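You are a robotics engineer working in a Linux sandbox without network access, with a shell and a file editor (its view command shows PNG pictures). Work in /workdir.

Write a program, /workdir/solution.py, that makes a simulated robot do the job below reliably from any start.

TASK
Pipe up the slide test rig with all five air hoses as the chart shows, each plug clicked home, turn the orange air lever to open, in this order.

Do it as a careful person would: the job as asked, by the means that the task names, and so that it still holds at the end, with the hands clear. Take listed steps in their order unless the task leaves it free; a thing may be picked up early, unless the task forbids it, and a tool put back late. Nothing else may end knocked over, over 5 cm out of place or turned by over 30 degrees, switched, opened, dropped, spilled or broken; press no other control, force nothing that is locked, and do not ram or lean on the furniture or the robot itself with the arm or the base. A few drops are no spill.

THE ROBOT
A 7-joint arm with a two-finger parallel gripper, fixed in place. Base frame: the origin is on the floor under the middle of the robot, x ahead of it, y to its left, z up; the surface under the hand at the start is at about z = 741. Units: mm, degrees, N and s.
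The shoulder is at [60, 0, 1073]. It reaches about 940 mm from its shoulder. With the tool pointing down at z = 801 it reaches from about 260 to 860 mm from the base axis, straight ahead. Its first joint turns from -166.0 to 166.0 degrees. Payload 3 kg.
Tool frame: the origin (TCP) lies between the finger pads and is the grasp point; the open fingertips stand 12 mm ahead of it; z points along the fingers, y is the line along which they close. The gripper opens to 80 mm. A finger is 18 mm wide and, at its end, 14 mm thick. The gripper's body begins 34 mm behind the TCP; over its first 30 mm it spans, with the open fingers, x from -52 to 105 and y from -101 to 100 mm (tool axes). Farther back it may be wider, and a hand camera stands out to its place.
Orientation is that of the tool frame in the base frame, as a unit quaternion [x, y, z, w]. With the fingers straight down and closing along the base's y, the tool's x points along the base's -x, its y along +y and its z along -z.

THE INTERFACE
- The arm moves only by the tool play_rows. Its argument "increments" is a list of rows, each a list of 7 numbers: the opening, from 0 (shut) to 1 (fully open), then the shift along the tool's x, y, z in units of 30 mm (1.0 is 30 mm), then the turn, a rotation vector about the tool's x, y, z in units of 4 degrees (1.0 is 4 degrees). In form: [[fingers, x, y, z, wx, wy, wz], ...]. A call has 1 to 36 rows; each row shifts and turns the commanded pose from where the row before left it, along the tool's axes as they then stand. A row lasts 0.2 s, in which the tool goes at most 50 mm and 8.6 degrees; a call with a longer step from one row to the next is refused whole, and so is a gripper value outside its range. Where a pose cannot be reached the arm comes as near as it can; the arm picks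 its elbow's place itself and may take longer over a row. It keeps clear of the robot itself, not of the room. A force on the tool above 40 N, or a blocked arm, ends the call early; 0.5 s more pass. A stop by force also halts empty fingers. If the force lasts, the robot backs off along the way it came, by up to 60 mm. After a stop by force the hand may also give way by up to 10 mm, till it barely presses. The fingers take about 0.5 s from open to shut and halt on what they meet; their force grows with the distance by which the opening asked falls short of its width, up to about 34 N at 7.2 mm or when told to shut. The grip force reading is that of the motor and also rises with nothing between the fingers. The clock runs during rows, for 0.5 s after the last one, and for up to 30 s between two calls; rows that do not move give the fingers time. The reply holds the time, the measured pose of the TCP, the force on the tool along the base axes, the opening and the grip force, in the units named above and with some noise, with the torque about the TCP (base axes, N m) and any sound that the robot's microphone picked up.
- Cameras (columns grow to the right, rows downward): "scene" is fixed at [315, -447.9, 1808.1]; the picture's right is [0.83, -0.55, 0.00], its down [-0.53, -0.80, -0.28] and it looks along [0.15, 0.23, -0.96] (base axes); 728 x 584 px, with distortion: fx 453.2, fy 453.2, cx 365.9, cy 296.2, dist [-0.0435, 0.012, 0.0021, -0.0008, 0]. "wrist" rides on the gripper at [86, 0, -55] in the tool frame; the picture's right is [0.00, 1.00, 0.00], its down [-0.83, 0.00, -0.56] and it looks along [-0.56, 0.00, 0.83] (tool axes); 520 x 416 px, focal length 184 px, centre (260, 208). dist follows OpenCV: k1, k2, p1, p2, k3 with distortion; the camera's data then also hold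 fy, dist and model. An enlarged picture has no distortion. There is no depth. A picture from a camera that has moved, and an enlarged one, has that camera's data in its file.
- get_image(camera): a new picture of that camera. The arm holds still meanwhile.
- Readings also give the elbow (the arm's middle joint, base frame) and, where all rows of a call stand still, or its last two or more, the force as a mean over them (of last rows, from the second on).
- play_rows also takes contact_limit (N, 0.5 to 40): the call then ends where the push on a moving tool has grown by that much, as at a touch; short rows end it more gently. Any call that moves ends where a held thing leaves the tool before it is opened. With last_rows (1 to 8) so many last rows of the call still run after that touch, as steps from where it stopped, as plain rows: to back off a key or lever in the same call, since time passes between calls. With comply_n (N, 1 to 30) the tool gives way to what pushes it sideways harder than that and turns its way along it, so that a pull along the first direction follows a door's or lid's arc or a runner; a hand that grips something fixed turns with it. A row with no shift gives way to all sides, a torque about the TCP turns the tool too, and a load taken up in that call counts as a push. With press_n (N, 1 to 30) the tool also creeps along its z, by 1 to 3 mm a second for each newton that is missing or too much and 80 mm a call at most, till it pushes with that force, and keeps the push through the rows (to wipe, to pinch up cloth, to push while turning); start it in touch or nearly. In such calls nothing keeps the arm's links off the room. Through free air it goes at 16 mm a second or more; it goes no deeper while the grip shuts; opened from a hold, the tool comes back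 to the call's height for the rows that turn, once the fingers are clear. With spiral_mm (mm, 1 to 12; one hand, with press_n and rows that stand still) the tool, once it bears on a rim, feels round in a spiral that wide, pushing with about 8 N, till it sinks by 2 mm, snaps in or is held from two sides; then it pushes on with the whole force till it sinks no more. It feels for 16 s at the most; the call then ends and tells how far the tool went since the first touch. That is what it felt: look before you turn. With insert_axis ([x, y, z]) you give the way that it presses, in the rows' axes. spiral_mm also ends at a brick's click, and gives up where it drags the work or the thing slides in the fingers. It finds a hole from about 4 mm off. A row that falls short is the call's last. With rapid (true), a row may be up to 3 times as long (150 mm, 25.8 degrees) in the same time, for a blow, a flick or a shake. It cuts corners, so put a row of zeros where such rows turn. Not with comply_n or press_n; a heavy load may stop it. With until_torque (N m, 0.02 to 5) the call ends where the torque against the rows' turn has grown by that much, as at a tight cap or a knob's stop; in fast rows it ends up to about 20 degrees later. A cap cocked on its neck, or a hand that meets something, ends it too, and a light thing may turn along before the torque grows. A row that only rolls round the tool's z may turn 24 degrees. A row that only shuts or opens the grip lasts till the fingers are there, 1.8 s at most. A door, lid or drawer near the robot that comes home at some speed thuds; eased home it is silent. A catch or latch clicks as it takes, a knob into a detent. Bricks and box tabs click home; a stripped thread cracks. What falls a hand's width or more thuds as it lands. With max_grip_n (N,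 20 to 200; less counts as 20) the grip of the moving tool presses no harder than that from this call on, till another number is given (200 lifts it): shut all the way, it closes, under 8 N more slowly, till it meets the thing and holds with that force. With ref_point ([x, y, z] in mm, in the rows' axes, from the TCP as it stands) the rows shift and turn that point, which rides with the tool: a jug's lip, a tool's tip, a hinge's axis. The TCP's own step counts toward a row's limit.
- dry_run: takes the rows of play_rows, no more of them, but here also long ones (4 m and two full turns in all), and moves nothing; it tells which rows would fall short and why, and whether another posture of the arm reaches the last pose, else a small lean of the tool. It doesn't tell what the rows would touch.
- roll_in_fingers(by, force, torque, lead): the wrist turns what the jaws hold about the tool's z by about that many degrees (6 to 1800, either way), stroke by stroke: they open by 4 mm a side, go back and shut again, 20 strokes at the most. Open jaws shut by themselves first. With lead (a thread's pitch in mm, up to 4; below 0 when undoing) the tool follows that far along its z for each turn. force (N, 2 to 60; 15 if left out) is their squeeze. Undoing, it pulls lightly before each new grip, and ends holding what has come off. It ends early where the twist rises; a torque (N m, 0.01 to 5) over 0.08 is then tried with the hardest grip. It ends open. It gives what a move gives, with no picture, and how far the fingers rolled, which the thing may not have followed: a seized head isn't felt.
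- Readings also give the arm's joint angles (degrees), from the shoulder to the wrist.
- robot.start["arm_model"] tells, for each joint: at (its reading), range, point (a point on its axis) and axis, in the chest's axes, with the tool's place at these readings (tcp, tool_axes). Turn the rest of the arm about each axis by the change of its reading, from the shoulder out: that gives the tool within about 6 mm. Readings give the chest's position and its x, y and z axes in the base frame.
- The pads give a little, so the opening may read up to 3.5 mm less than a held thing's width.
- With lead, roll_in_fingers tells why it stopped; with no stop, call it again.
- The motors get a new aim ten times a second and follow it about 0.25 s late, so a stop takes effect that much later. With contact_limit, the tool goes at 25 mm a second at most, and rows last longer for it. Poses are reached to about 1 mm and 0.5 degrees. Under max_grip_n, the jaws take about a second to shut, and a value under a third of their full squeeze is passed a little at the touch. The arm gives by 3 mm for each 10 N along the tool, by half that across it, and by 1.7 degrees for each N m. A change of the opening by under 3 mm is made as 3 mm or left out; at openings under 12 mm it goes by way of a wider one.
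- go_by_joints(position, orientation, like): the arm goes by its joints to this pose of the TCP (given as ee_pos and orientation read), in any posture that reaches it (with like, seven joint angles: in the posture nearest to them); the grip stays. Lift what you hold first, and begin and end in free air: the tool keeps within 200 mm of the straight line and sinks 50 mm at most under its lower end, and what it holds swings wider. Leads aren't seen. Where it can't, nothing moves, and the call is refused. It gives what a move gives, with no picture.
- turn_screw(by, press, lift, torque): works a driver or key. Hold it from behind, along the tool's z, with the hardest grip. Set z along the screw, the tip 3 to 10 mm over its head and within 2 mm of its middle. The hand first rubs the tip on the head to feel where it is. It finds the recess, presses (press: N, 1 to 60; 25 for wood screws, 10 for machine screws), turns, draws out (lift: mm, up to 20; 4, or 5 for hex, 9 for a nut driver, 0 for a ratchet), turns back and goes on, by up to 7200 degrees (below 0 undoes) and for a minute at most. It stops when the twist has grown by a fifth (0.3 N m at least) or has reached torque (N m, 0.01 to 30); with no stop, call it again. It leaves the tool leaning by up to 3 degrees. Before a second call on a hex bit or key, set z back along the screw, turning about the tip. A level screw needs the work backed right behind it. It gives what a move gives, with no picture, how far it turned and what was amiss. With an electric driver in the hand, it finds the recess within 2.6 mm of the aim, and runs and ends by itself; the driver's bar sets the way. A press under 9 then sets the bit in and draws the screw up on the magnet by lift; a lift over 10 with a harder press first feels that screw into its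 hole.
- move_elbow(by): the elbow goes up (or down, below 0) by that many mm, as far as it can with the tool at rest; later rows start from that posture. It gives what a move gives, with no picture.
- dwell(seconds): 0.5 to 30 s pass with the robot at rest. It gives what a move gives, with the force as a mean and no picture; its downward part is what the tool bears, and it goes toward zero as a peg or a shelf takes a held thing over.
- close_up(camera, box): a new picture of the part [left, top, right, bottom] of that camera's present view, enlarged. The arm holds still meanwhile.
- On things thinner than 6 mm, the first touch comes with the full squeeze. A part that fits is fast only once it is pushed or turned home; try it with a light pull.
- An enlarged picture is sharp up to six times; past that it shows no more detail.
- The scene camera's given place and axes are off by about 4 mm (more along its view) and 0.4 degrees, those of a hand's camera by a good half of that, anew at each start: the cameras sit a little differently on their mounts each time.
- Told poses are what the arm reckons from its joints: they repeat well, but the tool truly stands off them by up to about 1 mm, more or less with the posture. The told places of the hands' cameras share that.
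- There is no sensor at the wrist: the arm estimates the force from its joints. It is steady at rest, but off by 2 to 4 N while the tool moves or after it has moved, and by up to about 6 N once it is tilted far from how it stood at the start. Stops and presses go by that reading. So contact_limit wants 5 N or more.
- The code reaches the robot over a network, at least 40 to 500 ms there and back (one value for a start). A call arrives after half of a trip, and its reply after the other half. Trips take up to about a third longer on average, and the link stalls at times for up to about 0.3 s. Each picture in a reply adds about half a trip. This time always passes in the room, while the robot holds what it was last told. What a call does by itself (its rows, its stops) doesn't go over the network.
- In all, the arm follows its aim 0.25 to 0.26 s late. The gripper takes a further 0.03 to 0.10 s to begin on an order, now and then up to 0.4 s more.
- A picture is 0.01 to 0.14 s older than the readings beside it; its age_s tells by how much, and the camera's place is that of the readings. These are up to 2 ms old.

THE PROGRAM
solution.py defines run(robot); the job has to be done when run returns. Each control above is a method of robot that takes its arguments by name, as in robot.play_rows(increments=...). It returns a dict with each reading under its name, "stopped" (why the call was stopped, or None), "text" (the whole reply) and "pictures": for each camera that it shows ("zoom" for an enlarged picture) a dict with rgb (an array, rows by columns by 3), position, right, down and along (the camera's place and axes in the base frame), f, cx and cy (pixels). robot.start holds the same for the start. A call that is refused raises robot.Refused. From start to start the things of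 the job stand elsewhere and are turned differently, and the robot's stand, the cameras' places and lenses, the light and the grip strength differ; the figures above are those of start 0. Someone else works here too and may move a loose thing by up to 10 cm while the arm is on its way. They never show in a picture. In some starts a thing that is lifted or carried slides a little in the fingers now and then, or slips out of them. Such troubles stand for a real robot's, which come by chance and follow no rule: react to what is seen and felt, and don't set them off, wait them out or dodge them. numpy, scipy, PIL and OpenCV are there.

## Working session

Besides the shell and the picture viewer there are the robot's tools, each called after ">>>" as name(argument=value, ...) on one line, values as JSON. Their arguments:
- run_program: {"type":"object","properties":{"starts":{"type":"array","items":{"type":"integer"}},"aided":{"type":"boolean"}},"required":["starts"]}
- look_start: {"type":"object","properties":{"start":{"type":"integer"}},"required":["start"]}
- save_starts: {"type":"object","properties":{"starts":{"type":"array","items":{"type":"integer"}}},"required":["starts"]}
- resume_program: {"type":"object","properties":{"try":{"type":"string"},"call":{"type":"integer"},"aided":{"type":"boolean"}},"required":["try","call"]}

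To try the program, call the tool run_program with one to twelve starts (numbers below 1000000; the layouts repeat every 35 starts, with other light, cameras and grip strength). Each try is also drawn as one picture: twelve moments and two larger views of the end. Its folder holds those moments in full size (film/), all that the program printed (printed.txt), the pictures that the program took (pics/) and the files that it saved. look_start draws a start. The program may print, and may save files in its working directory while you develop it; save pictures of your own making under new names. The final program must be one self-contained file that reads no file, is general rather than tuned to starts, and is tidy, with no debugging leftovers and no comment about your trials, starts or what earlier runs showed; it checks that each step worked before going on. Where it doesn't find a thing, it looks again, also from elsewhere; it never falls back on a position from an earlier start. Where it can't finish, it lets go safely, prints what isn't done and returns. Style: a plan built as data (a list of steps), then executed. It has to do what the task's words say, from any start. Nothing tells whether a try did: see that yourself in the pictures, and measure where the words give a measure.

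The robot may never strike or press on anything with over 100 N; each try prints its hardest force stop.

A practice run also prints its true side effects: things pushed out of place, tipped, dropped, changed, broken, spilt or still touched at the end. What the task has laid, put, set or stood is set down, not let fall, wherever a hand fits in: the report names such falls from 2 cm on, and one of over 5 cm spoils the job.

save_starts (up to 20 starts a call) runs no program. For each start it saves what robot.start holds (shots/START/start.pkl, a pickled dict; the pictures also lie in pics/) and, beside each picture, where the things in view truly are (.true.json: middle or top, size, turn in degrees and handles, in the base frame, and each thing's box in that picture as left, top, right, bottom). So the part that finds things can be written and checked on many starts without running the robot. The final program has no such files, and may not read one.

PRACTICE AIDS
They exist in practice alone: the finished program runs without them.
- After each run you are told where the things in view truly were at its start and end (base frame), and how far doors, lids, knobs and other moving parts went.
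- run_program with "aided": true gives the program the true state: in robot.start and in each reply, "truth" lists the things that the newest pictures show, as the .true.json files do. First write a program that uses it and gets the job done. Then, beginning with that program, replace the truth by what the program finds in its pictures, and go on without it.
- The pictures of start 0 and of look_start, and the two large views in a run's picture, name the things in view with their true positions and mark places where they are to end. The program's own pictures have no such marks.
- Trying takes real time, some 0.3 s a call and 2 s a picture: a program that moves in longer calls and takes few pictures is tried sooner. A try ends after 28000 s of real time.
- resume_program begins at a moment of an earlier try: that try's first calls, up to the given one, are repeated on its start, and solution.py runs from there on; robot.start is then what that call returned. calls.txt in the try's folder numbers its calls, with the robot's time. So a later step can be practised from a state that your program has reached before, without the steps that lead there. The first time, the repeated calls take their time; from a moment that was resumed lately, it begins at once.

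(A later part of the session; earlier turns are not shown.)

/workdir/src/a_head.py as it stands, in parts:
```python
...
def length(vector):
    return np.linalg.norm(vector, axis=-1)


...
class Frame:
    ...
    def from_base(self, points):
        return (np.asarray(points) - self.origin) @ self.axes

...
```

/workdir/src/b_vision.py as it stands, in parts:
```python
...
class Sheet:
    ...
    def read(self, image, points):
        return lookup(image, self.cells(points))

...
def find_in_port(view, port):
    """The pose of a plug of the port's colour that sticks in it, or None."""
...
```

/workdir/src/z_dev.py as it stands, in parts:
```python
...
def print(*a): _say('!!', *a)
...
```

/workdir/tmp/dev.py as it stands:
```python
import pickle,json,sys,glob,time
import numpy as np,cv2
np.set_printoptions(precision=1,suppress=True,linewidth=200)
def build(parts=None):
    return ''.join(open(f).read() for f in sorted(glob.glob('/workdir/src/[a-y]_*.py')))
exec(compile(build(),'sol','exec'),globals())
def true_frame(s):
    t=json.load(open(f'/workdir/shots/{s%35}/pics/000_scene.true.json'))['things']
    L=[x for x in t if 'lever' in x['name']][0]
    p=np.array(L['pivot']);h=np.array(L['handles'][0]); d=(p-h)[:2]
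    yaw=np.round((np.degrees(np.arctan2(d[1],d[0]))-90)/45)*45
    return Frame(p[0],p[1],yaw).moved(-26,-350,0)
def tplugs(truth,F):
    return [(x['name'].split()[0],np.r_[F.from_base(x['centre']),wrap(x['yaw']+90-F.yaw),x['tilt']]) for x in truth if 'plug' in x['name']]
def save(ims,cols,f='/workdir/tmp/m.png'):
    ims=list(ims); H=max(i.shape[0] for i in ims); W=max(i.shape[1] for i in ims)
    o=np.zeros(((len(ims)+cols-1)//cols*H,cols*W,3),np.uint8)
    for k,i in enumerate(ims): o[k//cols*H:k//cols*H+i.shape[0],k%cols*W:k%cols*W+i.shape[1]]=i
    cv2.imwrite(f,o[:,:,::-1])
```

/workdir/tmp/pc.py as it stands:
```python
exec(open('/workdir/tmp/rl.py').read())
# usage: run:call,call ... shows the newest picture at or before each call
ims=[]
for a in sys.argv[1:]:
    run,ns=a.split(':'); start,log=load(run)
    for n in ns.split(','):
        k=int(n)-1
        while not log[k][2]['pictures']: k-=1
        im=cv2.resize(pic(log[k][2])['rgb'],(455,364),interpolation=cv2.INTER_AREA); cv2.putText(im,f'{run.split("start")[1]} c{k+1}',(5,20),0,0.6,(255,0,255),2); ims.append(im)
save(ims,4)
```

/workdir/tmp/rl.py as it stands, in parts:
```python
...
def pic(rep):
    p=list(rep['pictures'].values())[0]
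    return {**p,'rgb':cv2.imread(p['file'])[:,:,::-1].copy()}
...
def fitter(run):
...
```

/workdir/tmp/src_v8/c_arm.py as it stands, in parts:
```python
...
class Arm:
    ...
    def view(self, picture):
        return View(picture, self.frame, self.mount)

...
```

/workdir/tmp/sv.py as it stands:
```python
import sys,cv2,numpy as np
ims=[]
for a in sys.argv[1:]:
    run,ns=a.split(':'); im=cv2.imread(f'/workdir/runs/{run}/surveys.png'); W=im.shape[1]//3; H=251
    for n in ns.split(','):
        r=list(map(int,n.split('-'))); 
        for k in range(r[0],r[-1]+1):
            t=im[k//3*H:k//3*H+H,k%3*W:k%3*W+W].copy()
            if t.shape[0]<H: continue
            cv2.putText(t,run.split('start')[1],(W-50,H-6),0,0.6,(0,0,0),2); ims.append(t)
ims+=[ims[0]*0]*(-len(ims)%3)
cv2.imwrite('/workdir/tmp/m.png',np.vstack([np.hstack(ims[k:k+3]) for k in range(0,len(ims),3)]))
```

>>> run_program(starts=[100,101,104,106,112,122,123,124,129,131,132,134], aided=true)

```text
start 100: the program ran to its end; ended at 747 s after 487 calls; force stops 0; side effects: none; picture: runs/044_start100/film.png
truly, at the start (base frame, mm): red air hose middle [385.0, 108.0, 743.0]; red hose plug middle [511.0, -17.0, 747.0], turned -127.0 degrees; red hose plug middle [539.0, 19.0, 748.0], turned -127.0 degrees; yellow air hose middle [325.0, 432.0, 745.0]; yellow hose plug middle [372.0, 304.0, 748.0], turned -152.0 degrees; yellow hose plug middle [410.0, 323.0, 748.0], turned -153.0 degrees; blue air hose middle [312.0, 511.0, 745.0]; blue hose plug middle [365.0, 423.0, 749.0], turned -134.0 degrees; blue hose plug middle [398.0, 453.0, 748.0], turned -136.0 degrees; yellow air hose middle [613.0, 168.0, 744.0]; yellow hose plug middle [548.0, 258.0, 748.0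], turned 65.0 degrees; yellow hose plug middle [567.0, 298.0, 748.0], turned 65.0 degrees; blue air hose middle [755.0, 99.0, 744.0]; blue hose plug middle [654.0, 117.0, 748.0], turned 68.0 degrees; blue hose plug middle [670.0, 158.0, 748.0], turned 68.0 degrees; orange air lever middle [412.0, 558.0, 836.0], turned to 0.0 degrees (shut 0.0, open 90.0)
truly, at the end (base frame, mm): red air hose middle [421.0, 356.0, 761.0]; red hose plug middle [606.0, 309.0, 782.0], turned 135.0 degrees; red hose plug middle [358.0, 556.0, 782.0], turned -45.0 degrees; yellow air hose middle [425.0, 337.0, 765.0]; yellow hose plug middle [581.0, 334.0, 782.0], turned -46.0 degrees; yellow hose plug middle [429.0, 485.0, 782.0], turned -45.0 degrees; blue air hose middle [444.0, 347.0, 764.0]; blue hose plug middle [554.0, 356.0, 781.0], turned -45.0 degrees; blue hose plug middle [486.0, 429.0, 782.0], turned -45.0 degrees; yellow air hose middle [642.0, 162.0, 764.0]; yellow hose plug middle [783.0, 132.0, 782.0], turned 135.0 degrees; yellow hose plug middle [630.0, 284.0, 782.0], turned 117.0 degrees; blue air hose middle [631.0, 154.0, 759.0]; blue hose plug middle [655.0, 259.0, 782.0], turned -45.0 degrees; blue hose plug middle [726.0, 188.0, 782.0], turned -45.0 degrees; orange air lever middle [360.0, 558.0, 836.0], turned to 90.0 degrees (shut 0.0, open 90.0)
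truly, parts that move: orange air lever turns from 0 (shut) to 90 (open) degrees: 0 at the start, 0 to 90 on the way, 90 at the end
PAIRS [('blue', '?', 'SHUT A'), ('blue', 'B2', 'SHUT B'), ('red', 'AIR', 'P'), ('yellow', 'A4', 'OPEN A'), ('yellow', 'B4', 'OPEN B')] [747s c487] !! done | surveys 28 tugs 8 setbacks 2 pops 1 lay 1 hang 0 stray 0

start 101: the program ran to its end; ended at 492 s after 321 calls; force stops 0; side effects: none; picture: runs/044_start101/film.png
truly, at the start (base frame, mm): red air hose middle [392.0, 322.0, 744.0]; red hose plug middle [506.0, 185.0, 748.0], turned -133.0 degrees; red hose plug middle [536.0, 217.0, 748.0], turned -133.0 degrees; yellow air hose middle [400.0, 521.0, 744.0]; yellow hose plug middle [392.0, 384.0, 748.0], turned -174.0 degrees; yellow hose plug middle [436.0, 388.0, 748.0], turned -174.0 degrees; blue air hose middle [502.0, 457.0, 745.0]; blue hose plug middle [521.0, 355.0, 748.0], turned -158.0 degrees; blue hose plug middle [562.0, 372.0, 748.0], turned -158.0 degrees; yellow air hose middle [685.0, 181.0, 745.0]; yellow hose plug middle [626.0, 306.0, 748.0], turned 22.0 degrees; yellow hose plug middle [668.0, 317.0, 748.0], turned 16.0 degrees; blue air hose middle [691.0, 102.0, 745.0]; blue hose plug middle [603.0, 162.0, 748.0], turned 44.0 degrees; blue hose plug middle [625.0, 169.0, 749.0], turned 63.0 degrees; orange air lever middle [483.0, 629.0, 836.0], turned to 0.0 degrees (shut 0.0, open 90.0)
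truly, at the end (base frame, mm): red air hose middle [446.0, 407.0, 754.0]; red hose plug middle [676.0, 379.0, 783.0], turned -45.0 degrees; red hose plug middle [429.0, 627.0, 782.0], turned -45.0 degrees; yellow air hose middle [489.0, 407.0, 756.0]; yellow hose plug middle [652.0, 404.0, 782.0], turned -46.0 degrees; yellow hose plug middle [500.0, 556.0, 782.0], turned -45.0 degrees; blue air hose middle [579.0, 401.0, 776.0]; blue hose plug middle [627.0, 429.0, 782.0], turned 135.0 degrees; blue hose plug middle [556.0, 500.0, 782.0], turned -45.0 degrees; yellow air hose middle [703.0, 210.0, 764.0]; yellow hose plug middle [853.0, 203.0, 782.0], turned -45.0 degrees; yellow hose plug middle [701.0, 355.0, 782.0], turned 141.0 degrees; blue air hose middle [711.0, 215.0, 764.0]; blue hose plug middle [726.0, 330.0, 783.0], turned -45.0 degrees; blue hose plug middle [797.0, 259.0, 782.0], turned -44.0 degrees; orange air lever middle [431.0, 629.0, 836.0], turned to 90.0 degrees (shut 0.0, open 90.0)
truly, parts that move: orange air lever turns from 0 (shut) to 90 (open) degrees: 0 at the start, 0 to 90 on the way, 90 at the end
PAIRS OK [492s c321] !! done | surveys 18 tugs 4 setbacks 0 pops 0 lay 1 hang 0 stray 0

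start 104: the program ran to its end; ended at 552 s after 359 calls; force stops 0; side effects: none; picture: runs/044_start104/film.png
truly, at the start (base frame, mm): red air hose middle [402.0, 185.0, 744.0]; red hose plug middle [534.0, 65.0, 748.0], turned -125.0 degrees; red hose plug middle [559.0, 101.0, 748.0], turned -125.0 degrees; yellow air hose middle [452.0, 324.0, 744.0]; yellow hose plug middle [559.0, 236.0, 748.0], turned -120.0 degrees; yellow hose plug middle [581.0, 274.0, 748.0], turned -120.0 degrees; blue air hose middle [415.0, 467.0, 745.0]; blue hose plug middle [490.0, 395.0, 748.0], turned -122.0 degrees; blue hose plug middle [513.0, 433.0, 747.0], turned -123.0 degrees; yellow air hose middle [687.0, 112.0, 744.0]; yellow hose plug middle [632.0, 200.0, 748.0], turned 69.0 degrees; yellow hose plug middle [648.0, 241.0, 748.0], turned 69.0 degrees; blue air hose middle [790.0, 106.0, 744.0]; blue hose plug middle [690.0, 131.0, 749.0], turned 64.0 degrees; blue hose plug middle [709.0, 170.0, 748.0], turned 64.0 degrees; orange air lever middle [483.0, 558.0, 836.0], turned to 0.0 degrees (shut 0.0, open 90.0)
truly, at the end (base frame, mm): red air hose middle [441.0, 335.0, 754.0]; red hose plug middle [676.0, 309.0, 783.0], turned -46.0 degrees; red hose plug middle [429.0, 556.0, 782.0], turned -45.0 degrees; yellow air hose middle [501.0, 333.0, 757.0]; yellow hose plug middle [652.0, 333.0, 783.0], turned -44.0 degrees; yellow hose plug middle [500.0, 485.0, 782.0], turned -44.0 degrees; blue air hose middle [540.0, 373.0, 789.0]; blue hose plug middle [556.0, 429.0, 782.0], turned -46.0 degrees; blue hose plug middle [627.0, 358.0, 782.0], turned 135.0 degrees; yellow air hose middle [688.0, 129.0, 769.0]; yellow hose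 plug middle [853.0, 132.0, 782.0], turned -45.0 degrees; yellow hose plug middle [701.0, 284.0, 782.0], turned 135.0 degrees; blue air hose middle [723.0, 161.0, 770.0]; blue hose plug middle [726.0, 259.0, 783.0], turned -43.0 degrees; blue hose plug middle [797.0, 189.0, 782.0], turned -45.0 degrees; orange air lever middle [431.0, 558.0, 836.0], turned to 90.0 degrees (shut 0.0, open 90.0)
truly, parts that move: orange air lever turns from 0 (shut) to 90 (open) degrees: 0 at the start, 0 to 90 on the way, 90 at the end
PAIRS OK [552s c359] !! done | surveys 19 tugs 4 setbacks 4 pops 0 lay 0 hang 3 stray 0

start 106: the program ran to its end; ended at 515 s after 329 calls; force stops 0; side effects: none; picture: runs/044_start106/film.png
truly, at the start (base frame, mm): red air hose middle [369.0, -241.0, 744.0]; red hose plug middle [351.0, -418.0, 748.0], turned -179.0 degrees; red hose plug middle [395.0, -416.0, 748.0], turned -179.0 degrees; yellow air hose middle [396.0, -42.0, 744.0]; yellow hose plug middle [432.0, -171.0, 748.0], turned -170.0 degrees; yellow hose plug middle [448.0, -169.0, 748.0], turned -162.0 degrees; blue air hose middle [488.0, 151.0, 744.0]; blue hose plug middle [501.0, 48.0, 748.0], turned -161.0 degrees; blue hose plug middle [542.0, 62.0, 748.0], turned -161.0 degrees; yellow air hose middle [468.0, -459.0, 744.0]; yellow hose plug middle [413.0, -333.0, 748.0], turned 13.0 degrees; yellow hose plug middle [454.0, -323.0, 748.0], turned 10.0 degrees; blue air hose middle [522.0, -488.0, 747.0]; blue hose plug middle [534.0, -387.0, 748.0], turned -17.0 degrees; blue hose plug middle [577.0, -399.0, 746.0], turned -23.0 degrees; orange air lever middle [636.0, 54.0, 836.0], turned to 0.0 degrees (shut 0.0, open 90.0)
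truly, at the end (base frame, mm): red air hose middle [458.0, -102.0, 754.0]; red hose plug middle [597.0, -260.0, 782.0], turned -90.0 degrees; red hose plug middle [597.0, 90.0, 782.0], turned -90.0 degrees; yellow air hose middle [479.0, -100.0, 758.0]; yellow hose plug middle [597.0, -225.0, 783.0], turned -92.0 degrees; yellow hose plug middle [596.0, -10.0, 783.0], turned -92.0 degrees; blue air hose middle [509.0, -115.0, 769.0]; blue hose plug middle [596.0, -190.0, 783.0], turned -89.0 degrees; blue hose plug middle [596.0, -90.0, 783.0], turned -89.0 degrees; yellow air hose middle [512.0, -384.0, 759.0]; yellow hose plug middle [597.0, -295.0, 782.0], turned -89.0 degrees; yellow hose plug middle [597.0, -510.0, 782.0], turned -90.0 degrees; blue air hose middle [544.0, -356.0, 771.0]; blue hose plug middle [597.0, -430.0, 782.0], turned 90.0 degrees; blue hose plug middle [597.0, -330.0, 782.0], turned 90.0 degrees; orange air lever middle [600.0, 90.0, 836.0], turned to 90.0 degrees (shut 0.0, open 90.0)
truly, parts that move: orange air lever turns from 0 (shut) to 90 (open) degrees: 0 at the start, 0 to 90 on the way, 90 at the end
PAIRS OK [515s c329] !! done | surveys 18 tugs 6 setbacks 0 pops 0 lay 0 hang 0 stray 0

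start 112: the program ran to its end; ended at 508 s after 288 calls; force stops 0; side effects: none; picture: runs/044_start112/film.png
truly, at the start (base frame, mm): red air hose middle [277.0, 298.0, 744.0]; red hose plug middle [419.0, 191.0, 748.0], turned -119.0 degrees; red hose plug middle [440.0, 229.0, 748.0], turned -120.0 degrees; yellow air hose middle [253.0, 513.0, 744.0]; yellow hose plug middle [312.0, 389.0, 748.0], turned -145.0 degrees; yellow hose plug middle [348.0, 413.0, 748.0], turned -145.0 degrees; blue air hose middle [237.0, 592.0, 746.0]; blue hose plug middle [323.0, 529.0, 748.0], turned -123.0 degrees; blue hose plug middle [334.0, 570.0, 748.0], turned -112.0 degrees; yellow air hose middle [582.0, 206.0, 744.0]; yellow hose plug middle [467.0, 283.0, 748.0], turned 47.0 degrees; yellow hose plug middle [497.0, 315.0, 748.0], turned 47.0 degrees; blue air hose middle [664.0, 257.0, 744.0]; blue hose plug middle [564.0, 278.0, 748.0], turned 66.0 degrees; blue hose plug middle [581.0, 319.0, 748.0], turned 66.0 degrees; orange air lever middle [377.0, 664.0, 836.0], turned to 0.0 degrees (shut 0.0, open 90.0)
truly, at the end (base frame, mm): red air hose middle [345.0, 427.0, 755.0]; red hose plug middle [570.0, 415.0, 782.0], turned -45.0 degrees; red hose plug middle [323.0, 662.0, 782.0], turned -46.0 degrees; yellow air hose middle [375.0, 441.0, 756.0]; yellow hose plug middle [545.0, 440.0, 783.0], turned -45.0 degrees; yellow hose plug middle [394.0, 592.0, 782.0], turned -45.0 degrees; blue air hose middle [403.0, 465.0, 766.0]; blue hose plug middle [521.0, 464.0, 782.0], turned -45.0 degrees; blue hose plug middle [450.0, 535.0, 782.0], turned -45.0 degrees; yellow air hose middle [581.0, 250.0, 759.0]; yellow hose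 plug middle [595.0, 390.0, 782.0], turned -45.0 degrees; yellow hose plug middle [747.0, 238.0, 782.0], turned -45.0 degrees; blue air hose middle [617.0, 263.0, 767.0]; blue hose plug middle [690.0, 294.0, 783.0], turned -47.0 degrees; blue hose plug middle [620.0, 365.0, 782.0], turned -44.0 degrees; orange air lever middle [325.0, 664.0, 836.0], turned to 90.0 degrees (shut 0.0, open 90.0)
truly, parts that move: orange air lever turns from 0 (shut) to 90 (open) degrees: 0 at the start, 0 to 90 on the way, 90 at the end
PAIRS OK [508s c288] !! done | surveys 16 tugs 3 setbacks 0 pops 0 lay 1 hang 0 stray 0

start 122: the program ran to its end; ended at 563 s after 329 calls; force stops 1, the hardest at 40 N; side effects: none; picture: runs/044_start122/film.png
truly, at the start (base frame, mm): red air hose middle [422.0, 284.0, 744.0]; red hose plug middle [505.0, 139.0, 748.0], turned -162.0 degrees; red hose plug middle [547.0, 153.0, 748.0], turned -162.0 degrees; yellow air hose middle [324.0, 545.0, 744.0]; yellow hose plug middle [443.0, 474.0, 748.0], turned -112.0 degrees; yellow hose plug middle [459.0, 515.0, 748.0], turned -112.0 degrees; blue air hose middle [281.0, 622.0, 745.0]; blue hose plug middle [372.0, 572.0, 748.0], turned -106.0 degrees; blue hose plug middle [384.0, 614.0, 748.0], turned -106.0 degrees; yellow air hose middle [628.0, 244.0, 744.0]; yellow hose plug middle [503.0, 303.0, 748.0], turned 56.0 degrees; yellow hose plug middle [528.0, 339.0, 748.0], turned 56.0 degrees; blue air hose middle [678.0, 310.0, 744.0]; blue hose plug middle [591.0, 365.0, 748.0], turned 46.0 degrees; blue hose plug middle [621.0, 396.0, 746.0], turned 46.0 degrees; orange air lever middle [412.0, 700.0, 836.0], turned to 0.0 degrees (shut 0.0,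 open 90.0)
truly, at the end (base frame, mm): red air hose middle [389.0, 466.0, 755.0]; red hose plug middle [606.0, 450.0, 782.0], turned -44.0 degrees; red hose plug middle [358.0, 698.0, 782.0], turned -45.0 degrees; yellow air hose middle [404.0, 496.0, 756.0]; yellow hose plug middle [581.0, 475.0, 782.0], turned -45.0 degrees; yellow hose plug middle [429.0, 627.0, 782.0], turned -45.0 degrees; blue air hose middle [448.0, 499.0, 777.0]; blue hose plug middle [486.0, 570.0, 782.0], turned -45.0 degrees; blue hose plug middle [556.0, 500.0, 782.0], turned -46.0 degrees; yellow air hose middle [654.0, 281.0, 759.0]; yellow hose plug middle [630.0, 425.0, 782.0], turned -45.0 degrees; yellow hose plug middle [782.0, 274.0, 782.0], turned -46.0 degrees; blue air hose middle [631.0, 300.0, 766.0]; blue hose plug middle [655.0, 401.0, 782.0], turned 135.0 degrees; blue hose plug middle [726.0, 330.0, 782.0], turned -45.0 degrees; orange air lever middle [360.0, 700.0, 836.0], turned to 90.0 degrees (shut 0.0, open 90.0)
truly, parts that move: orange air lever turns from 0 (shut) to 90 (open) degrees: 0 at the start, 0 to 90 on the way, 90 at the end
PAIRS OK [563s c329] !! done | surveys 19 tugs 6 setbacks 3 pops 0 lay 1 hang 0 stray 0

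start 123: the program ran to its end; ended at 447 s after 308 calls; force stops 0; side effects: none; picture: runs/044_start123/film.png
truly, at the start (base frame, mm): red air hose middle [305.0, 312.0, 746.0]; red hose plug middle [435.0, 222.0, 748.0], turned -141.0 degrees; red hose plug middle [469.0, 250.0, 748.0], turned -141.0 degrees; yellow air hose middle [325.0, 433.0, 744.0]; yellow hose plug middle [371.0, 303.0, 748.0], turned -151.0 degrees; yellow hose plug middle [410.0, 324.0, 748.0], turned -151.0 degrees; blue air hose middle [223.0, 530.0, 745.0]; blue hose plug middle [307.0, 473.0, 749.0], turned -109.0 degrees; blue hose plug middle [331.0, 523.0, 748.0], turned -106.0 degrees; yellow air hose middle [558.0, 153.0, 744.0]; yellow hose plug middle [511.0, 282.0, 748.0], turned 11.0 degrees; yellow hose plug middle [554.0, 291.0, 748.0], turned 11.0 degrees; blue air hose middle [736.0, 118.0, 744.0]; blue hose plug middle [642.0, 144.0, 748.0], turned 73.0 degrees; blue hose plug middle [655.0, 186.0, 748.0], turned 73.0 degrees; orange air lever middle [377.0, 594.0, 836.0], turned to 0.0 degrees (shut 0.0, open 90.0)
truly, at the end (base frame, mm): red air hose middle [364.0, 391.0, 762.0]; red hose plug middle [570.0, 344.0, 783.0], turned -45.0 degrees; red hose plug middle [323.0, 592.0, 782.0], turned -47.0 degrees; yellow air hose middle [393.0, 412.0, 757.0]; yellow hose plug middle [545.0, 369.0, 783.0], turned -46.0 degrees; yellow hose plug middle [394.0, 521.0, 782.0], turned -45.0 degrees; blue air hose middle [412.0, 365.0, 763.0]; blue hose plug middle [521.0, 393.0, 782.0], turned -45.0 degrees; blue hose plug middle [450.0, 464.0, 782.0], turned -45.0 degrees; yellow air hose middle [593.0, 167.0, 755.0]; yellow hose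 plug middle [595.0, 319.0, 782.0], turned -45.0 degrees; yellow hose plug middle [747.0, 167.0, 782.0], turned -45.0 degrees; blue air hose middle [602.0, 256.0, 783.0]; blue hose plug middle [691.0, 224.0, 782.0], turned 135.0 degrees; blue hose plug middle [620.0, 295.0, 782.0], turned -44.0 degrees; orange air lever middle [325.0, 594.0, 836.0], turned to 90.0 degrees (shut 0.0, open 90.0)
truly, parts that move: orange air lever turns from 0 (shut) to 90 (open) degrees: 0 at the start, 0 to 90 on the way, 90 at the end
PAIRS OK [446s c308] !! done | surveys 17 tugs 4 setbacks 0 pops 0 lay 1 hang 0 stray 0

start 124: the program ran to its end; ended at 451 s after 281 calls; force stops 1, the hardest at 40 N; side effects: none; picture: runs/044_start124/film.png
truly, at the start (base frame, mm): red air hose middle [366.0, -110.0, 747.0]; red hose plug middle [425.0, -201.0, 748.0], turned 178.0 degrees; red hose plug middle [469.0, -202.0, 748.0], turned 178.0 degrees; yellow air hose middle [374.0, 60.0, 744.0]; yellow hose plug middle [391.0, -77.0, 748.0], turned -164.0 degrees; yellow hose plug middle [433.0, -65.0, 748.0], turned -164.0 degrees; blue air hose middle [578.0, 77.0, 744.0]; blue hose plug middle [528.0, -4.0, 748.0], turned 146.0 degrees; blue hose plug middle [565.0, -29.0, 748.0], turned 146.0 degrees; yellow air hose middle [534.0, -399.0, 744.0]; yellow hose plug middle [510.0, -263.0, 748.0], turned 1.0 degrees; yellow hose plug middle [554.0, -262.0, 748.0], turned 1.0 degrees; blue air hose middle [455.0, -439.0, 745.0]; blue hose plug middle [432.0, -339.0, 748.0], turned 0.0 degrees; blue hose plug middle [475.0, -338.0, 748.0], turned 0.0 degrees; orange air lever middle [636.0, 104.0, 836.0], turned to 0.0 degrees (shut 0.0, open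 90.0)
truly, at the end (base frame, mm): red air hose middle [489.0, -53.0, 759.0]; red hose plug middle [597.0, -210.0, 782.0], turned -90.0 degrees; red hose plug middle [597.0, 140.0, 783.0], turned -91.0 degrees; yellow air hose middle [477.0, -54.0, 755.0]; yellow hose plug middle [597.0, -175.0, 782.0], turned -90.0 degrees; yellow hose plug middle [597.0, 40.0, 782.0], turned -90.0 degrees; blue air hose middle [510.0, -75.0, 764.0]; blue hose plug middle [597.0, -140.0, 782.0], turned -90.0 degrees; blue hose plug middle [597.0, -40.0, 782.0], turned -89.0 degrees; yellow air hose middle [540.0, -377.0, 763.0]; yellow hose plug middle [597.0, -245.0, 782.0], turned -90.0 degrees; yellow hose plug middle [597.0, -460.0, 782.0], turned -90.0 degrees; blue air hose middle [504.0, -347.0, 762.0]; blue hose plug middle [597.0, -280.0, 782.0], turned -90.0 degrees; blue hose plug middle [597.0, -380.0, 782.0], turned -90.0 degrees; orange air lever middle [600.0, 140.0, 836.0], turned to 90.0 degrees (shut 0.0, open 90.0)
truly, parts that move: orange air lever turns from 0 (shut) to 90 (open) degrees: 0 at the start, 0 to 90 on the way, 90 at the end
PAIRS OK [451s c281] !! done | surveys 15 tugs 3 setbacks 1 pops 0 lay 0 hang 1 stray 0

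start 129: the program ran to its end; ended at 805 s after 558 calls; force stops 0; side effects: none; picture: runs/044_start129/film.png
truly, at the start (base frame, mm): red air hose middle [443.0, 189.0, 744.0]; red hose plug middle [489.0, 17.0, 748.0], turned -158.0 degrees; red hose plug middle [530.0, 34.0, 748.0], turned -158.0 degrees; yellow air hose middle [423.0, 370.0, 744.0]; yellow hose plug middle [504.0, 258.0, 748.0], turned -135.0 degrees; yellow hose plug middle [535.0, 289.0, 748.0], turned -135.0 degrees; blue air hose middle [390.0, 478.0, 745.0]; blue hose plug middle [412.0, 381.0, 748.0], turned -162.0 degrees; blue hose plug middle [454.0, 394.0, 748.0], turned -162.0 degrees; yellow air hose middle [526.0, 74.0, 744.0]; yellow hose plug middle [449.0, 189.0, 748.0], turned 25.0 degrees; yellow hose plug middle [488.0, 207.0, 748.0], turned 25.0 degrees; blue air hose middle [672.0, 183.0, 744.0]; blue hose plug middle [581.0, 231.0, 748.0], turned 50.0 degrees; blue hose plug middle [610.0, 265.0, 747.0], turned 50.0 degrees; orange air lever middle [412.0, 558.0, 836.0], turned to 0.0 degrees (shut 0.0, open 90.0)
truly, at the end (base frame, mm): red air hose middle [410.0, 328.0, 755.0]; red hose plug middle [606.0, 309.0, 782.0], turned -45.0 degrees; red hose plug middle [358.0, 556.0, 782.0], turned -57.0 degrees; yellow air hose middle [413.0, 351.0, 761.0]; yellow hose plug middle [581.0, 334.0, 782.0], turned -46.0 degrees; yellow hose plug middle [429.0, 485.0, 782.0], turned -40.0 degrees; blue air hose middle [464.0, 332.0, 775.0]; blue hose plug middle [485.0, 428.0, 781.0], turned 141.0 degrees; blue hose plug middle [556.0, 358.0, 782.0], turned -48.0 degrees; yellow air hose middle [619.0, 131.0, 762.0]; yellow hose plug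 middle [631.0, 284.0, 782.0], turned -45.0 degrees; yellow hose plug middle [783.0, 132.0, 782.0], turned -45.0 degrees; blue air hose middle [626.0, 156.0, 765.0]; blue hose plug middle [655.0, 259.0, 782.0], turned -45.0 degrees; blue hose plug middle [726.0, 188.0, 782.0], turned -45.0 degrees; orange air lever middle [360.0, 558.0, 836.0], turned to 90.0 degrees (shut 0.0, open 90.0)
truly, parts that move: orange air lever turns from 0 (shut) to 90 (open) degrees: 0 at the start, 0 to 90 on the way, 90 at the end
PAIRS OK [805s c558] !! done | surveys 31 tugs 14 setbacks 3 pops 0 lay 3 hang 1 stray 0

start 131: the program ran to its end; ended at 460 s after 309 calls; force stops 0; side effects: none; picture: runs/044_start131/film.png
truly, at the start (base frame, mm): red air hose middle [449.0, 122.0, 669.0]; red hose plug middle [573.0, 74.0, 748.0], turned -95.0 degrees; red hose plug middle [581.0, 117.0, 749.0], turned -91.0 degrees; yellow air hose middle [440.0, 521.0, 745.0]; yellow hose plug middle [462.0, 385.0, 748.0], turned -160.0 degrees; yellow hose plug middle [502.0, 399.0, 748.0], turned -162.0 degrees; blue air hose middle [403.0, 543.0, 746.0]; blue hose plug middle [467.0, 459.0, 749.0], turned -135.0 degrees; blue hose plug middle [493.0, 498.0, 749.0], turned -137.0 degrees; yellow air hose middle [657.0, 228.0, 744.0]; yellow hose plug middle [554.0, 319.0, 748.0], turned 39.0 degrees; yellow hose plug middle [588.0, 347.0, 748.0], turned 39.0 degrees; blue air hose middle [802.0, 205.0, 744.0]; blue hose plug middle [707.0, 229.0, 748.0], turned 73.0 degrees; blue hose plug middle [720.0, 271.0, 748.0], turned 73.0 degrees; orange air lever middle [483.0, 629.0, 836.0], turned to 0.0 degrees (shut 0.0, open 90.0)
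truly, at the end (base frame, mm): red air hose middle [446.0, 396.0, 756.0]; red hose plug middle [677.0, 379.0, 783.0], turned -45.0 degrees; red hose plug middle [429.0, 627.0, 782.0], turned -44.0 degrees; yellow air hose middle [479.0, 463.0, 757.0]; yellow hose plug middle [651.0, 405.0, 782.0], turned -48.0 degrees; yellow hose plug middle [500.0, 556.0, 782.0], turned -44.0 degrees; blue air hose middle [539.0, 399.0, 766.0]; blue hose plug middle [627.0, 429.0, 782.0], turned -45.0 degrees; blue hose plug middle [556.0, 500.0, 782.0], turned -40.0 degrees; yellow air hose middle [722.0, 192.0, 760.0]; yellow hose plug middle [701.0, 355.0, 783.0], turned -46.0 degrees; yellow hose plug middle [853.0, 203.0, 782.0], turned -44.0 degrees; blue air hose middle [699.0, 229.0, 767.0]; blue hose plug middle [726.0, 330.0, 782.0], turned -45.0 degrees; blue hose plug middle [797.0, 259.0, 782.0], turned -45.0 degrees; orange air lever middle [431.0, 629.0, 836.0], turned to 90.0 degrees (shut 0.0, open 90.0)
truly, parts that move: orange air lever turns from 0 (shut) to 90 (open) degrees: 0 at the start, 0 to 90 on the way, 90 at the end
PAIRS OK [460s c309] !! done | surveys 18 tugs 4 setbacks 1 pops 1 lay 0 hang 0 stray 0

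start 132: the program ran to its end; ended at 1073 s after 586 calls; force stops 0; side effects: none; picture: runs/044_start132/film.png
truly, at the start (base frame, mm): red air hose middle [319.0, 308.0, 744.0]; red hose plug middle [440.0, 178.0, 748.0], turned -130.0 degrees; red hose plug middle [468.0, 212.0, 748.0], turned -130.0 degrees; yellow air hose middle [302.0, 437.0, 744.0]; yellow hose plug middle [399.0, 339.0, 748.0], turned -126.0 degrees; yellow hose plug middle [425.0, 374.0, 748.0], turned -126.0 degrees; blue air hose middle [282.0, 614.0, 745.0]; blue hose plug middle [311.0, 514.0, 748.0], turned -152.0 degrees; blue hose plug middle [350.0, 535.0, 748.0], turned -152.0 degrees; yellow air hose middle [591.0, 223.0, 745.0]; yellow hose plug middle [471.0, 293.0, 748.0], turned 52.0 degrees; yellow hose plug middle [501.0, 325.0, 748.0], turned 53.0 degrees; blue air hose middle [647.0, 228.0, 745.0]; blue hose plug middle [542.0, 251.0, 748.0], turned 64.0 degrees; blue hose plug middle [580.0, 311.0, 748.0], turned 53.0 degrees; orange air lever middle [377.0, 664.0, 836.0], turned to 0.0 degrees (shut 0.0, open 90.0)
truly, at the end (base frame, mm): red air hose middle [354.0, 426.0, 755.0]; red hose plug middle [571.0, 415.0, 782.0], turned -45.0 degrees; red hose plug middle [323.0, 662.0, 782.0], turned -45.0 degrees; yellow air hose middle [387.0, 435.0, 755.0]; yellow hose plug middle [546.0, 439.0, 782.0], turned -44.0 degrees; yellow hose plug middle [394.0, 592.0, 782.0], turned -45.0 degrees; blue air hose middle [412.0, 440.0, 765.0]; blue hose plug middle [450.0, 535.0, 783.0], turned 135.0 degrees; blue hose plug middle [521.0, 464.0, 782.0], turned 92.0 degrees; yellow air hose middle [675.0, 253.0, 783.0]; yellow hose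 plug middle [595.0, 390.0, 782.0], turned -44.0 degrees; yellow hose plug middle [747.0, 238.0, 782.0], turned -44.0 degrees; blue air hose middle [586.0, 300.0, 766.0]; blue hose plug middle [691.0, 295.0, 782.0], turned 136.0 degrees; blue hose plug middle [620.0, 365.0, 782.0], turned -43.0 degrees; orange air lever middle [325.0, 664.0, 836.0], turned to 90.0 degrees (shut 0.0, open 90.0)
truly, parts that move: orange air lever turns from 0 (shut) to 90 (open) degrees: 0 at the start, 0 to 90 on the way, 90 at the end
PAIRS OK [1073s c586] !! done | surveys 36 tugs 14 setbacks 12 pops 2 lay 4 hang 2 stray 0

start 134: the program ran to its end; ended at 431 s after 264 calls; force stops 0; side effects: none; picture: runs/044_start134/film.png
truly, at the start (base frame, mm): red air hose middle [350.0, 322.0, 744.0]; red hose plug middle [462.0, 184.0, 748.0], turned -133.0 degrees; red hose plug middle [493.0, 217.0, 748.0], turned -133.0 degrees; yellow air hose middle [337.0, 505.0, 744.0]; yellow hose plug middle [431.0, 408.0, 748.0], turned -134.0 degrees; yellow hose plug middle [461.0, 440.0, 748.0], turned -134.0 degrees; blue air hose middle [336.0, 636.0, 745.0]; blue hose plug middle [365.0, 537.0, 748.0], turned -151.0 degrees; blue hose plug middle [403.0, 558.0, 748.0], turned -151.0 degrees; yellow air hose middle [570.0, 206.0, 744.0]; yellow hose plug middle [507.0, 328.0, 748.0], turned 18.0 degrees; yellow hose plug middle [549.0, 342.0, 748.0], turned 18.0 degrees; blue air hose middle [741.0, 189.0, 745.0]; blue hose plug middle [677.0, 270.0, 748.0], turned 26.0 degrees; blue hose plug middle [716.0, 290.0, 748.0], turned 26.0 degrees; orange air lever middle [447.0, 664.0, 836.0], turned to 0.0 degrees (shut 0.0, open 90.0)
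truly, at the end (base frame, mm): red air hose middle [421.0, 426.0, 755.0]; red hose plug middle [641.0, 415.0, 782.0], turned -45.0 degrees; red hose plug middle [394.0, 662.0, 782.0], turned -45.0 degrees; yellow air hose middle [451.0, 434.0, 756.0]; yellow hose plug middle [616.0, 439.0, 782.0], turned -44.0 degrees; yellow hose plug middle [464.0, 592.0, 782.0], turned -45.0 degrees; blue air hose middle [479.0, 444.0, 767.0]; blue hose plug middle [521.0, 535.0, 783.0], turned 135.0 degrees; blue hose plug middle [592.0, 464.0, 782.0], turned 140.0 degrees; yellow air hose middle [654.0, 236.0, 756.0]; yellow hose plug middle [666.0, 390.0, 783.0], turned -45.0 degrees; yellow hose plug middle [818.0, 238.0, 782.0], turned -45.0 degrees; blue air hose middle [685.0, 251.0, 772.0]; blue hose plug middle [691.0, 365.0, 782.0], turned -45.0 degrees; blue hose plug middle [761.0, 294.0, 783.0], turned 127.0 degrees; orange air lever middle [396.0, 664.0, 836.0], turned to 90.0 degrees (shut 0.0, open 90.0)
truly, parts that move: orange air lever turns from 0 (shut) to 90 (open) degrees: 0 at the start, 0 to 90 on the way, 90 at the end
PAIRS OK [431s c264] !! done | surveys 15 tugs 2 setbacks 0 pops 0 lay 1 hang 0 stray 0
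```

```bash
cd /workdir && grep -n "" runs/044_start100/log.txt | sed -E 's/ j \[.*//; s/ +/ /g' | awk '/PLUG blue A2|PLUG blue SHUT A/{p=1} p' | cut -c1-190 | head -70; python3 - <<'E'
exec(open('/workdir/tmp/rl.py').read())
np.set_printoptions(precision=1,suppress=True,linewidth=200)
f,_,log=fitter('044_start100'); last=None
for i,(n,kw,r) in enumerate(log):
    for t in r.get('truth') or []:
        if t['name'].startswith('blue hose plug'):
            p=f.arm.frame.from_base(t['centre'])
            if abs(p[1]-70)<5 and p[0]>-40 and (last is None or length(p-last)>0.8): print(i+1,n,p); last=p
E
```

```text
103:[441s c287] PLUG blue A2 [-205.9 392.7 -52. ] cost 0.0 [-210.3 398.2 757.1 -52. 12. ] lag 0 wind -52
104:[451s c293] took cost 0.0 lag 0 [-211.1 396.4 757.1 -50.9 12. ] open 21 dz 0.5 w 11.3
105:[457s c295] sight [ 7.8 -0.6 -9.8 -0.6 1.3] tilt 12 bore [-0. 0.1] w 11.3
106:[464s c299] push True -5:[-6.5 -0.8 -5.1 0.1] 8:[ 1.3 -1. -20.7 2.3]
107:[468s c305] survey 17 b:A2(-13),B2(-13),SHUT B(-13),(-160 381 101) y:OPEN A(-13),A4(-13),B4(-13),OPEN B(-13) r:(-265 -156 -82),(-308 -162 -83)
108:[468s c305] hose length 13 [True, True]
109:[468s c305] TUG blue [array([-160.1, 380.6, 100.8])]
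110:[476s c309] strand [-1.8 -0.1] h 1
111:[483s c314] took cost 0.3 lag 0 [-153. 341.7 754.2 -78.5 0. ] open 17 dz -0.5 w 2.6
112:[483s c314] set down [-76.2 341.8 760.2 -11.5 0. ]
113:[495s c323] survey 18 b:A2(-13),B2(-13),SHUT B(-13),(-112 350 167) y:OPEN A(-13),A4(-13),B4(-13),OPEN B(-13) r:(-265 -157 -80),(-309 -162 -83)
114:[495s c323] hose length 9 [True, True]
115:[495s c323] TUG blue [array([-112.5, 349.8, 167.4])]
116:[502s c327] strand [-0.9 -3. ] h 4
117:[507s c330] play_rows stopped in row 10: the force on the tool changed by as much as was ask [] F [1.2, 0.0, -0.2]
118:[509s c332] took cost 0.5 lag 0 [-75.6 339.2 754.2 -21.7 0. ] open 17 dz 0.1 w 2.6
119:[509s c332] set down [-159. 271.5 760.2 -95. 0. ]
120:[523s c343] survey 19 b:A2(-13),B2(-13),SHUT B(-13),(-153 311 93) y:OPEN A(-13),A4(-13),B4(-13),OPEN B(-13) r:(-265 -156 -80),(-309 -161 -83)
121:[523s c343] hose length 5 [True, True]
122:[523s c343] TUG blue [array([-153.3, 310.8, 92.7])]
123:[529s c347] strand [-0.3 -6.8] h 22
124:[536s c352] took cost 3.8 lag 0 [-130.9 247.6 771.2 -12.6 0. ] open 17 dz -3.1 w 2.6
125:[536s c352] set down [-156.7 106.7 760.2 -35.7 0. ]
126:[548s c361] play_rows None ['heard: thud'] F [0.8, 1.9, -0.9]
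127:[548s c363] survey 20 b:A2(-13),B2(-13),SHUT B(-13),(-117 -23 -110) y:OPEN A(-13),A4(-13),B4(-13),OPEN B(-13) r:(-265 -156 -82),(-309 -162 -83)
128:[548s c363] hose not whole -18 [True, True]
129:[548s c363] PLUG blue SHUT A [-116.5 -23.4 -110.4] cost 2.3 [-114.5 -18. 757.1 54.6 12. ] lag -180 wind -110
130:[559s c369] took cost 2.3 lag -180 [-115.6 -18.3 757.1 54.5 12. ] open 26 dz -0.4 w 11.6
131:[559s c369] set down [-145. -59.3 757.3 165. 12. ]
132:[575s c378] survey 21 b:A2(-13),B2(-13),SHUT B(-13),(-139 -63 -52) y:OPEN A(-13),A4(-13),B4(-13),OPEN B(-13) r:(-265 -156 -81),(-308 -162 -82)
133:[575s c378] hose length -7 [True, True]
134:[575s c378] PLUG blue SHUT A [-138.7 -63.1 -52.3] cost 0.0 [-143. -57.6 757.1 -52.3 12. ] lag 0 wind -52
135:[585s c384] took cost 0.0 lag 0 [-143.7 -58.8 757.1 -51.2 12. ] open 21 dz -0.1 w 11.6
136:[590s c386] sight [ 6.6 -0.5 -8.5 -0.3 0.6] tilt 12 bore [-0.1 -0.1] w 11.6
137:[597s c390] push True -5:[-6.9 -0.8 -7.8 -0.3] 8:[ 0.5 -0.7 -23.3 3.7]
138:[601s c396] survey 22 b:SHUT A(-13),A2(-13),B2(-13),SHUT B(-13) y:OPEN A(-13),A4(-13),B4(-13),OPEN B(-13) r:(-265 -156 -82),(-309 -162 -83)
139:[601s c396] hose length 3 [True, True]
140:[601s c396] PLUG red AIR [-265.1 -156.4 -81.8] cost 0.2 [-265.9 -150.7 757.9 -66.8 20. ] lag 0 wind -82
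141:[613s c402] took cost 0.2 lag 0 [-266.1 -151.8 757.9 -66.6 20. ] open 26 dz 2.0 w 11.3
142:[618s c404] sight [ 5.3 -0.3 -11.2 -0.1 -1.9] tilt 20 bore [-0. 0.] w 11.3
143:[625s c408] push True -5:[-6.5 -0.5 -9.3 0.1] 8:[ -0.3 -0.9 -25. 3.8]
144:[630s c414] survey 23 b:SHUT A(-13),A2(-13),B2(-13),SHUT B(-13) y:OPEN A(-13),A4(-13),B4(-13),OPEN B(-13) r:AIR(-13)
145:[630s c414] hose not whole -301 [True, False]
146:[630s c414] HAUL red [-369.1 363.2 -162. ]
147:[637s c418] strand [ 1.4 -2.5] h 4
148:[644s c423] took cost 0.0 lag 0 [-322.7 373.3 754.2 0.2 0. ] open 17 dz -2.1 w 2.6
149:[659s c435] survey 24 b:SHUT A(-13),A2(-13),B2(-13),SHUT B(-13) y:OPEN A(-13),A4(-13),B4(-13),OPEN B(-13) r:AIR(-13),(-260 335 -175)
150:[659s c435] hose length 27 [True, True]
151:[659s c435] PLUG red P [-260.4 335.4 -174.6] cost 2.9 [-253.4 336.1 755.5 5.4 0. ] lag -180 wind -175
152:[670s c441] took cost 2.0 lag -180 [-254.4 335.5 755.5 5.2 0. ] open 21 dz 0.5 w 11.3
153:[670s c441] set down [-265. 265.7 755.7 165. 0. ]
154:[678s c443] play_rows stopped in row 7: the force on the tool changed by as much as was aske [] F [0.5, -0.3, -0.6]
155:[688s c449] swing [-95.2, -22.2, 117.8, 94.8, 11.0, 95.2, -25.0]
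156:[692s c452] survey 25 b:SHUT A(-13),A2(-13),B2(-13),SHUT B(-13) y:OPEN A(-13),A4(-13),B4(-13),OPEN B(-13) r:AIR(-13),(-258 262 -14)
157:[692s c452] hose length 15 [True, True]
158:[692s c452] PLUG red P [-258.1 262. -13.9] cost 0.0 [-264.9 263.7 757.1 -13.9 12. ] lag 0 wind -14
159:[702s c458] took cost 0.0 lag 0 [-264.9 262.4 757.1 -13.6 12. ] open 21 dz -0.2 w 11.6
160:[706s c460] sight [ 7.1 -0.6 -8.6 -0.6 0.5] tilt 12 bore [-0. 0.3] w 11.6
161:[714s c464] push True -5:[-7.2 -0.5 -6.3 -2.3] 8:[ 0.5 -0.4 -19.4 2.8]
162:[718s c468] swing [-11.8, 16.4, 59.0, 98.4, -12.8, 95.1, 4.8]
163:[720s c471] survey 26 b:SHUT A(-13),A2(-13),B2(-13),SHUT B(-13) y:OPEN A(-13),A4(-13),B4(-13),OPEN B(-13) r:AIR(-13),P(-13)
164:[727s c476] still home? A2 0 True
165:[727s c476] survey 27 b:SHUT A(-13),A2(-13),B2(-13),SHUT B(-13) y:OPEN A(-13),A4(-13),B4(-13),OPEN B(-13) r:AIR(-13),P(-13)
166:[730s c478] lever 5.5
167:[745s c486] lever 89.0
168:[747s c487] !! All five hoses are plugged in and the air lever is open.
169:[747s c487] END real 1133 cpu 81
296 play_rows [-21.2  69.5 781.2]
297 play_rows [-14.2  69.5 781.2]
361 play_rows [-17.   69.5 780.2]
```

```bash
cd /workdir && grep -n "pop" runs/044_start100/log.txt | cut -c1-150; python3 - <<'E'
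exec(open('/workdir/tmp/rl.py').read())
np.set_printoptions(precision=1,suppress=True,linewidth=200)
f,_,log=fitter('044_start100')
def a2(r):
    return [f.arm.frame.from_base(t['centre']) for t in r.get('truth') or [] if t['name'].startswith('blue hose plug') and f.arm.frame.from_base(t['centre'])[1]>-50]
for i in list(range(346,364))+[468,470,472,475]:
    n,kw,r=log[i]
    print(i+1,n,f.arm.frame.from_base(r['ee_pos']) if 'ee_pos' in r else '',r.get('contact_force'),r.get('grip_width'),[l for l in r['text'].splitlines() if l.startswith('heard')],*a2(r))
for c in (343,363,378,471,473):
    l,r=pic(log[c-2][2]),pic(log[c-1][2])
    try: print(c,find_in_port(f.arm.view({**l,'rgb':np.hstack([l['rgb'],r['rgb']])}),'A2'))
    except Exception as e: print(c,e)
print(find_in_port(f.arm.view(pic(log[475][2])),'A2'))
E
python3 tmp/pc.py 044_start100:347,358,360,476; cp tmp/m.png tmp/m1.png; python3 tmp/sv.py 044_start100:19,20,27; python3 -c "
import cv2,numpy as np
a,b=cv2.imread('/workdir/tmp/m1.png'),cv2.imread('/workdir/tmp/m.png'); b=cv2.resize(b,(a.shape[1],b.shape[0]*a.shape[1]//b.shape[1])); cv2.imwrite('/workdir/tmp/m.png',np.vstack([a,b]))"
```

```text
43:[182s c114]     play_rows None ['heard: pop'] F [-1.6, 1.6, -0.3]
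347 close_up  None None [] [-14.2  69.5 781.2] [-154.7  310.8  748.2]
348 dry_run  None None [] [-14.2  69.5 781.2] [-154.7  310.8  748.2]
349 play_rows [-130.2  247.7  786.1] [-0.2, 2.0, -1.5] 17.4 [] [-14.2  69.5 781.2] [-154.7  310.8  748.2]
350 play_rows [-131.8  248.2  767.4] [0.9, 2.2, 0.1] 17.4 [] [-14.2  69.5 781.2] [-154.7  310.8  748.2]
351 play_rows [-131.6  247.2  768.1] [-1.3, 0.5, -2.3] 17.4 [] [-14.2  69.5 781.2] [-154.7  310.8  748.2]
352 play_rows [-131.4  247.2  768.1] [-1.0, 0.6, -2.2] 2.6 [] [-14.2  69.5 781.2] [-154.   308.6  748.2]
353 play_rows [-156.6  107.6  774.3] [-0.3, 0.4, -0.5] 2.6 [] [-14.2  69.5 781.2] [-174.6  175.   749.2]
354 play_rows [-157.   106.7  760.3] [-0.1, -0.7, -1.1] 2.6 [] [-14.2  69.5 781.2] [-176.7  175.7  748.2]
355 play_rows [-157.   106.7  760.4] [-0.1, -0.6, -1.1] 19.7 [] [-14.2  69.5 781.2] [-176.7  177.1  748.2]
356 play_rows [-157.6  106.6  794.5] [-0.1, 1.6, -0.3] 19.7 [] [-14.2  69.5 781.2] [-176.7  165.8  753.2]
357 close_up  None None [] [-14.2  69.5 781.2] [-176.7  165.8  753.2]
358 play_rows [-157.7  106.5  828.7] [-1.1, 2.1, 1.1] 19.7 [] [-14.2  69.5 781.2] [-173.2  124.1  761.2]
359 close_up  None None [] [-14.2  69.5 781.2] [-173.2  124.1  761.2]
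360 play_rows [-157.9  106.8  868.2] [0.8, 1.4, -0.5] 19.7 [] [-14.2  69.5 781.2] [-174.6  112.8  797.2]
361 play_rows [ -91.1  -59.9 1107.7] [0.8, 1.9, -0.9] 19.7 ['heard: thud'] [-17.   69.5 780.2] [-118.2  -24.4  748.2]
362 close_up  None None [] [-17.   69.5 780.2] [-118.2  -24.4  748.2]
363 close_up  None None [] [-17.   69.5 780.2] [-118.2  -24.4  748.2]
364 play_rows [-75.6  35.1 885.5] [-0.3, 1.5, -0.1] 39.7 [] [-17.   69.5 780.2] [-118.2  -24.4  748.2]
469 go_by_joints [ -91.   119.7 1107.4] [0.6, 3.6, 0.1] 21.5 [] [-17.   69.5 780.2] [-13.4 169.2 781.2]
471 close_up  None None [] [-17.   69.5 780.2] [-13.4 169.2 781.2]
473 close_up  None None [] [-17.   69.5 780.2] [-13.4 169.2 781.2]
476 close_up  None None [] [-17.   69.5 780.2] [-13.4 169.2 781.2]
343 [-13.4  70.1 782.   -0.2   0. ]
363 [-16.8  69.7 782.    0.    0. ]
378 [-16.6  69.7 782.    0.1   0. ]
471 [-16.7  69.9 782.    0.1   0. ]Traceback (most recent call last):
  File "<stdin>", line 10, in <module>
  File "<string>", line 14, in pic
IndexError: list index out of range
```

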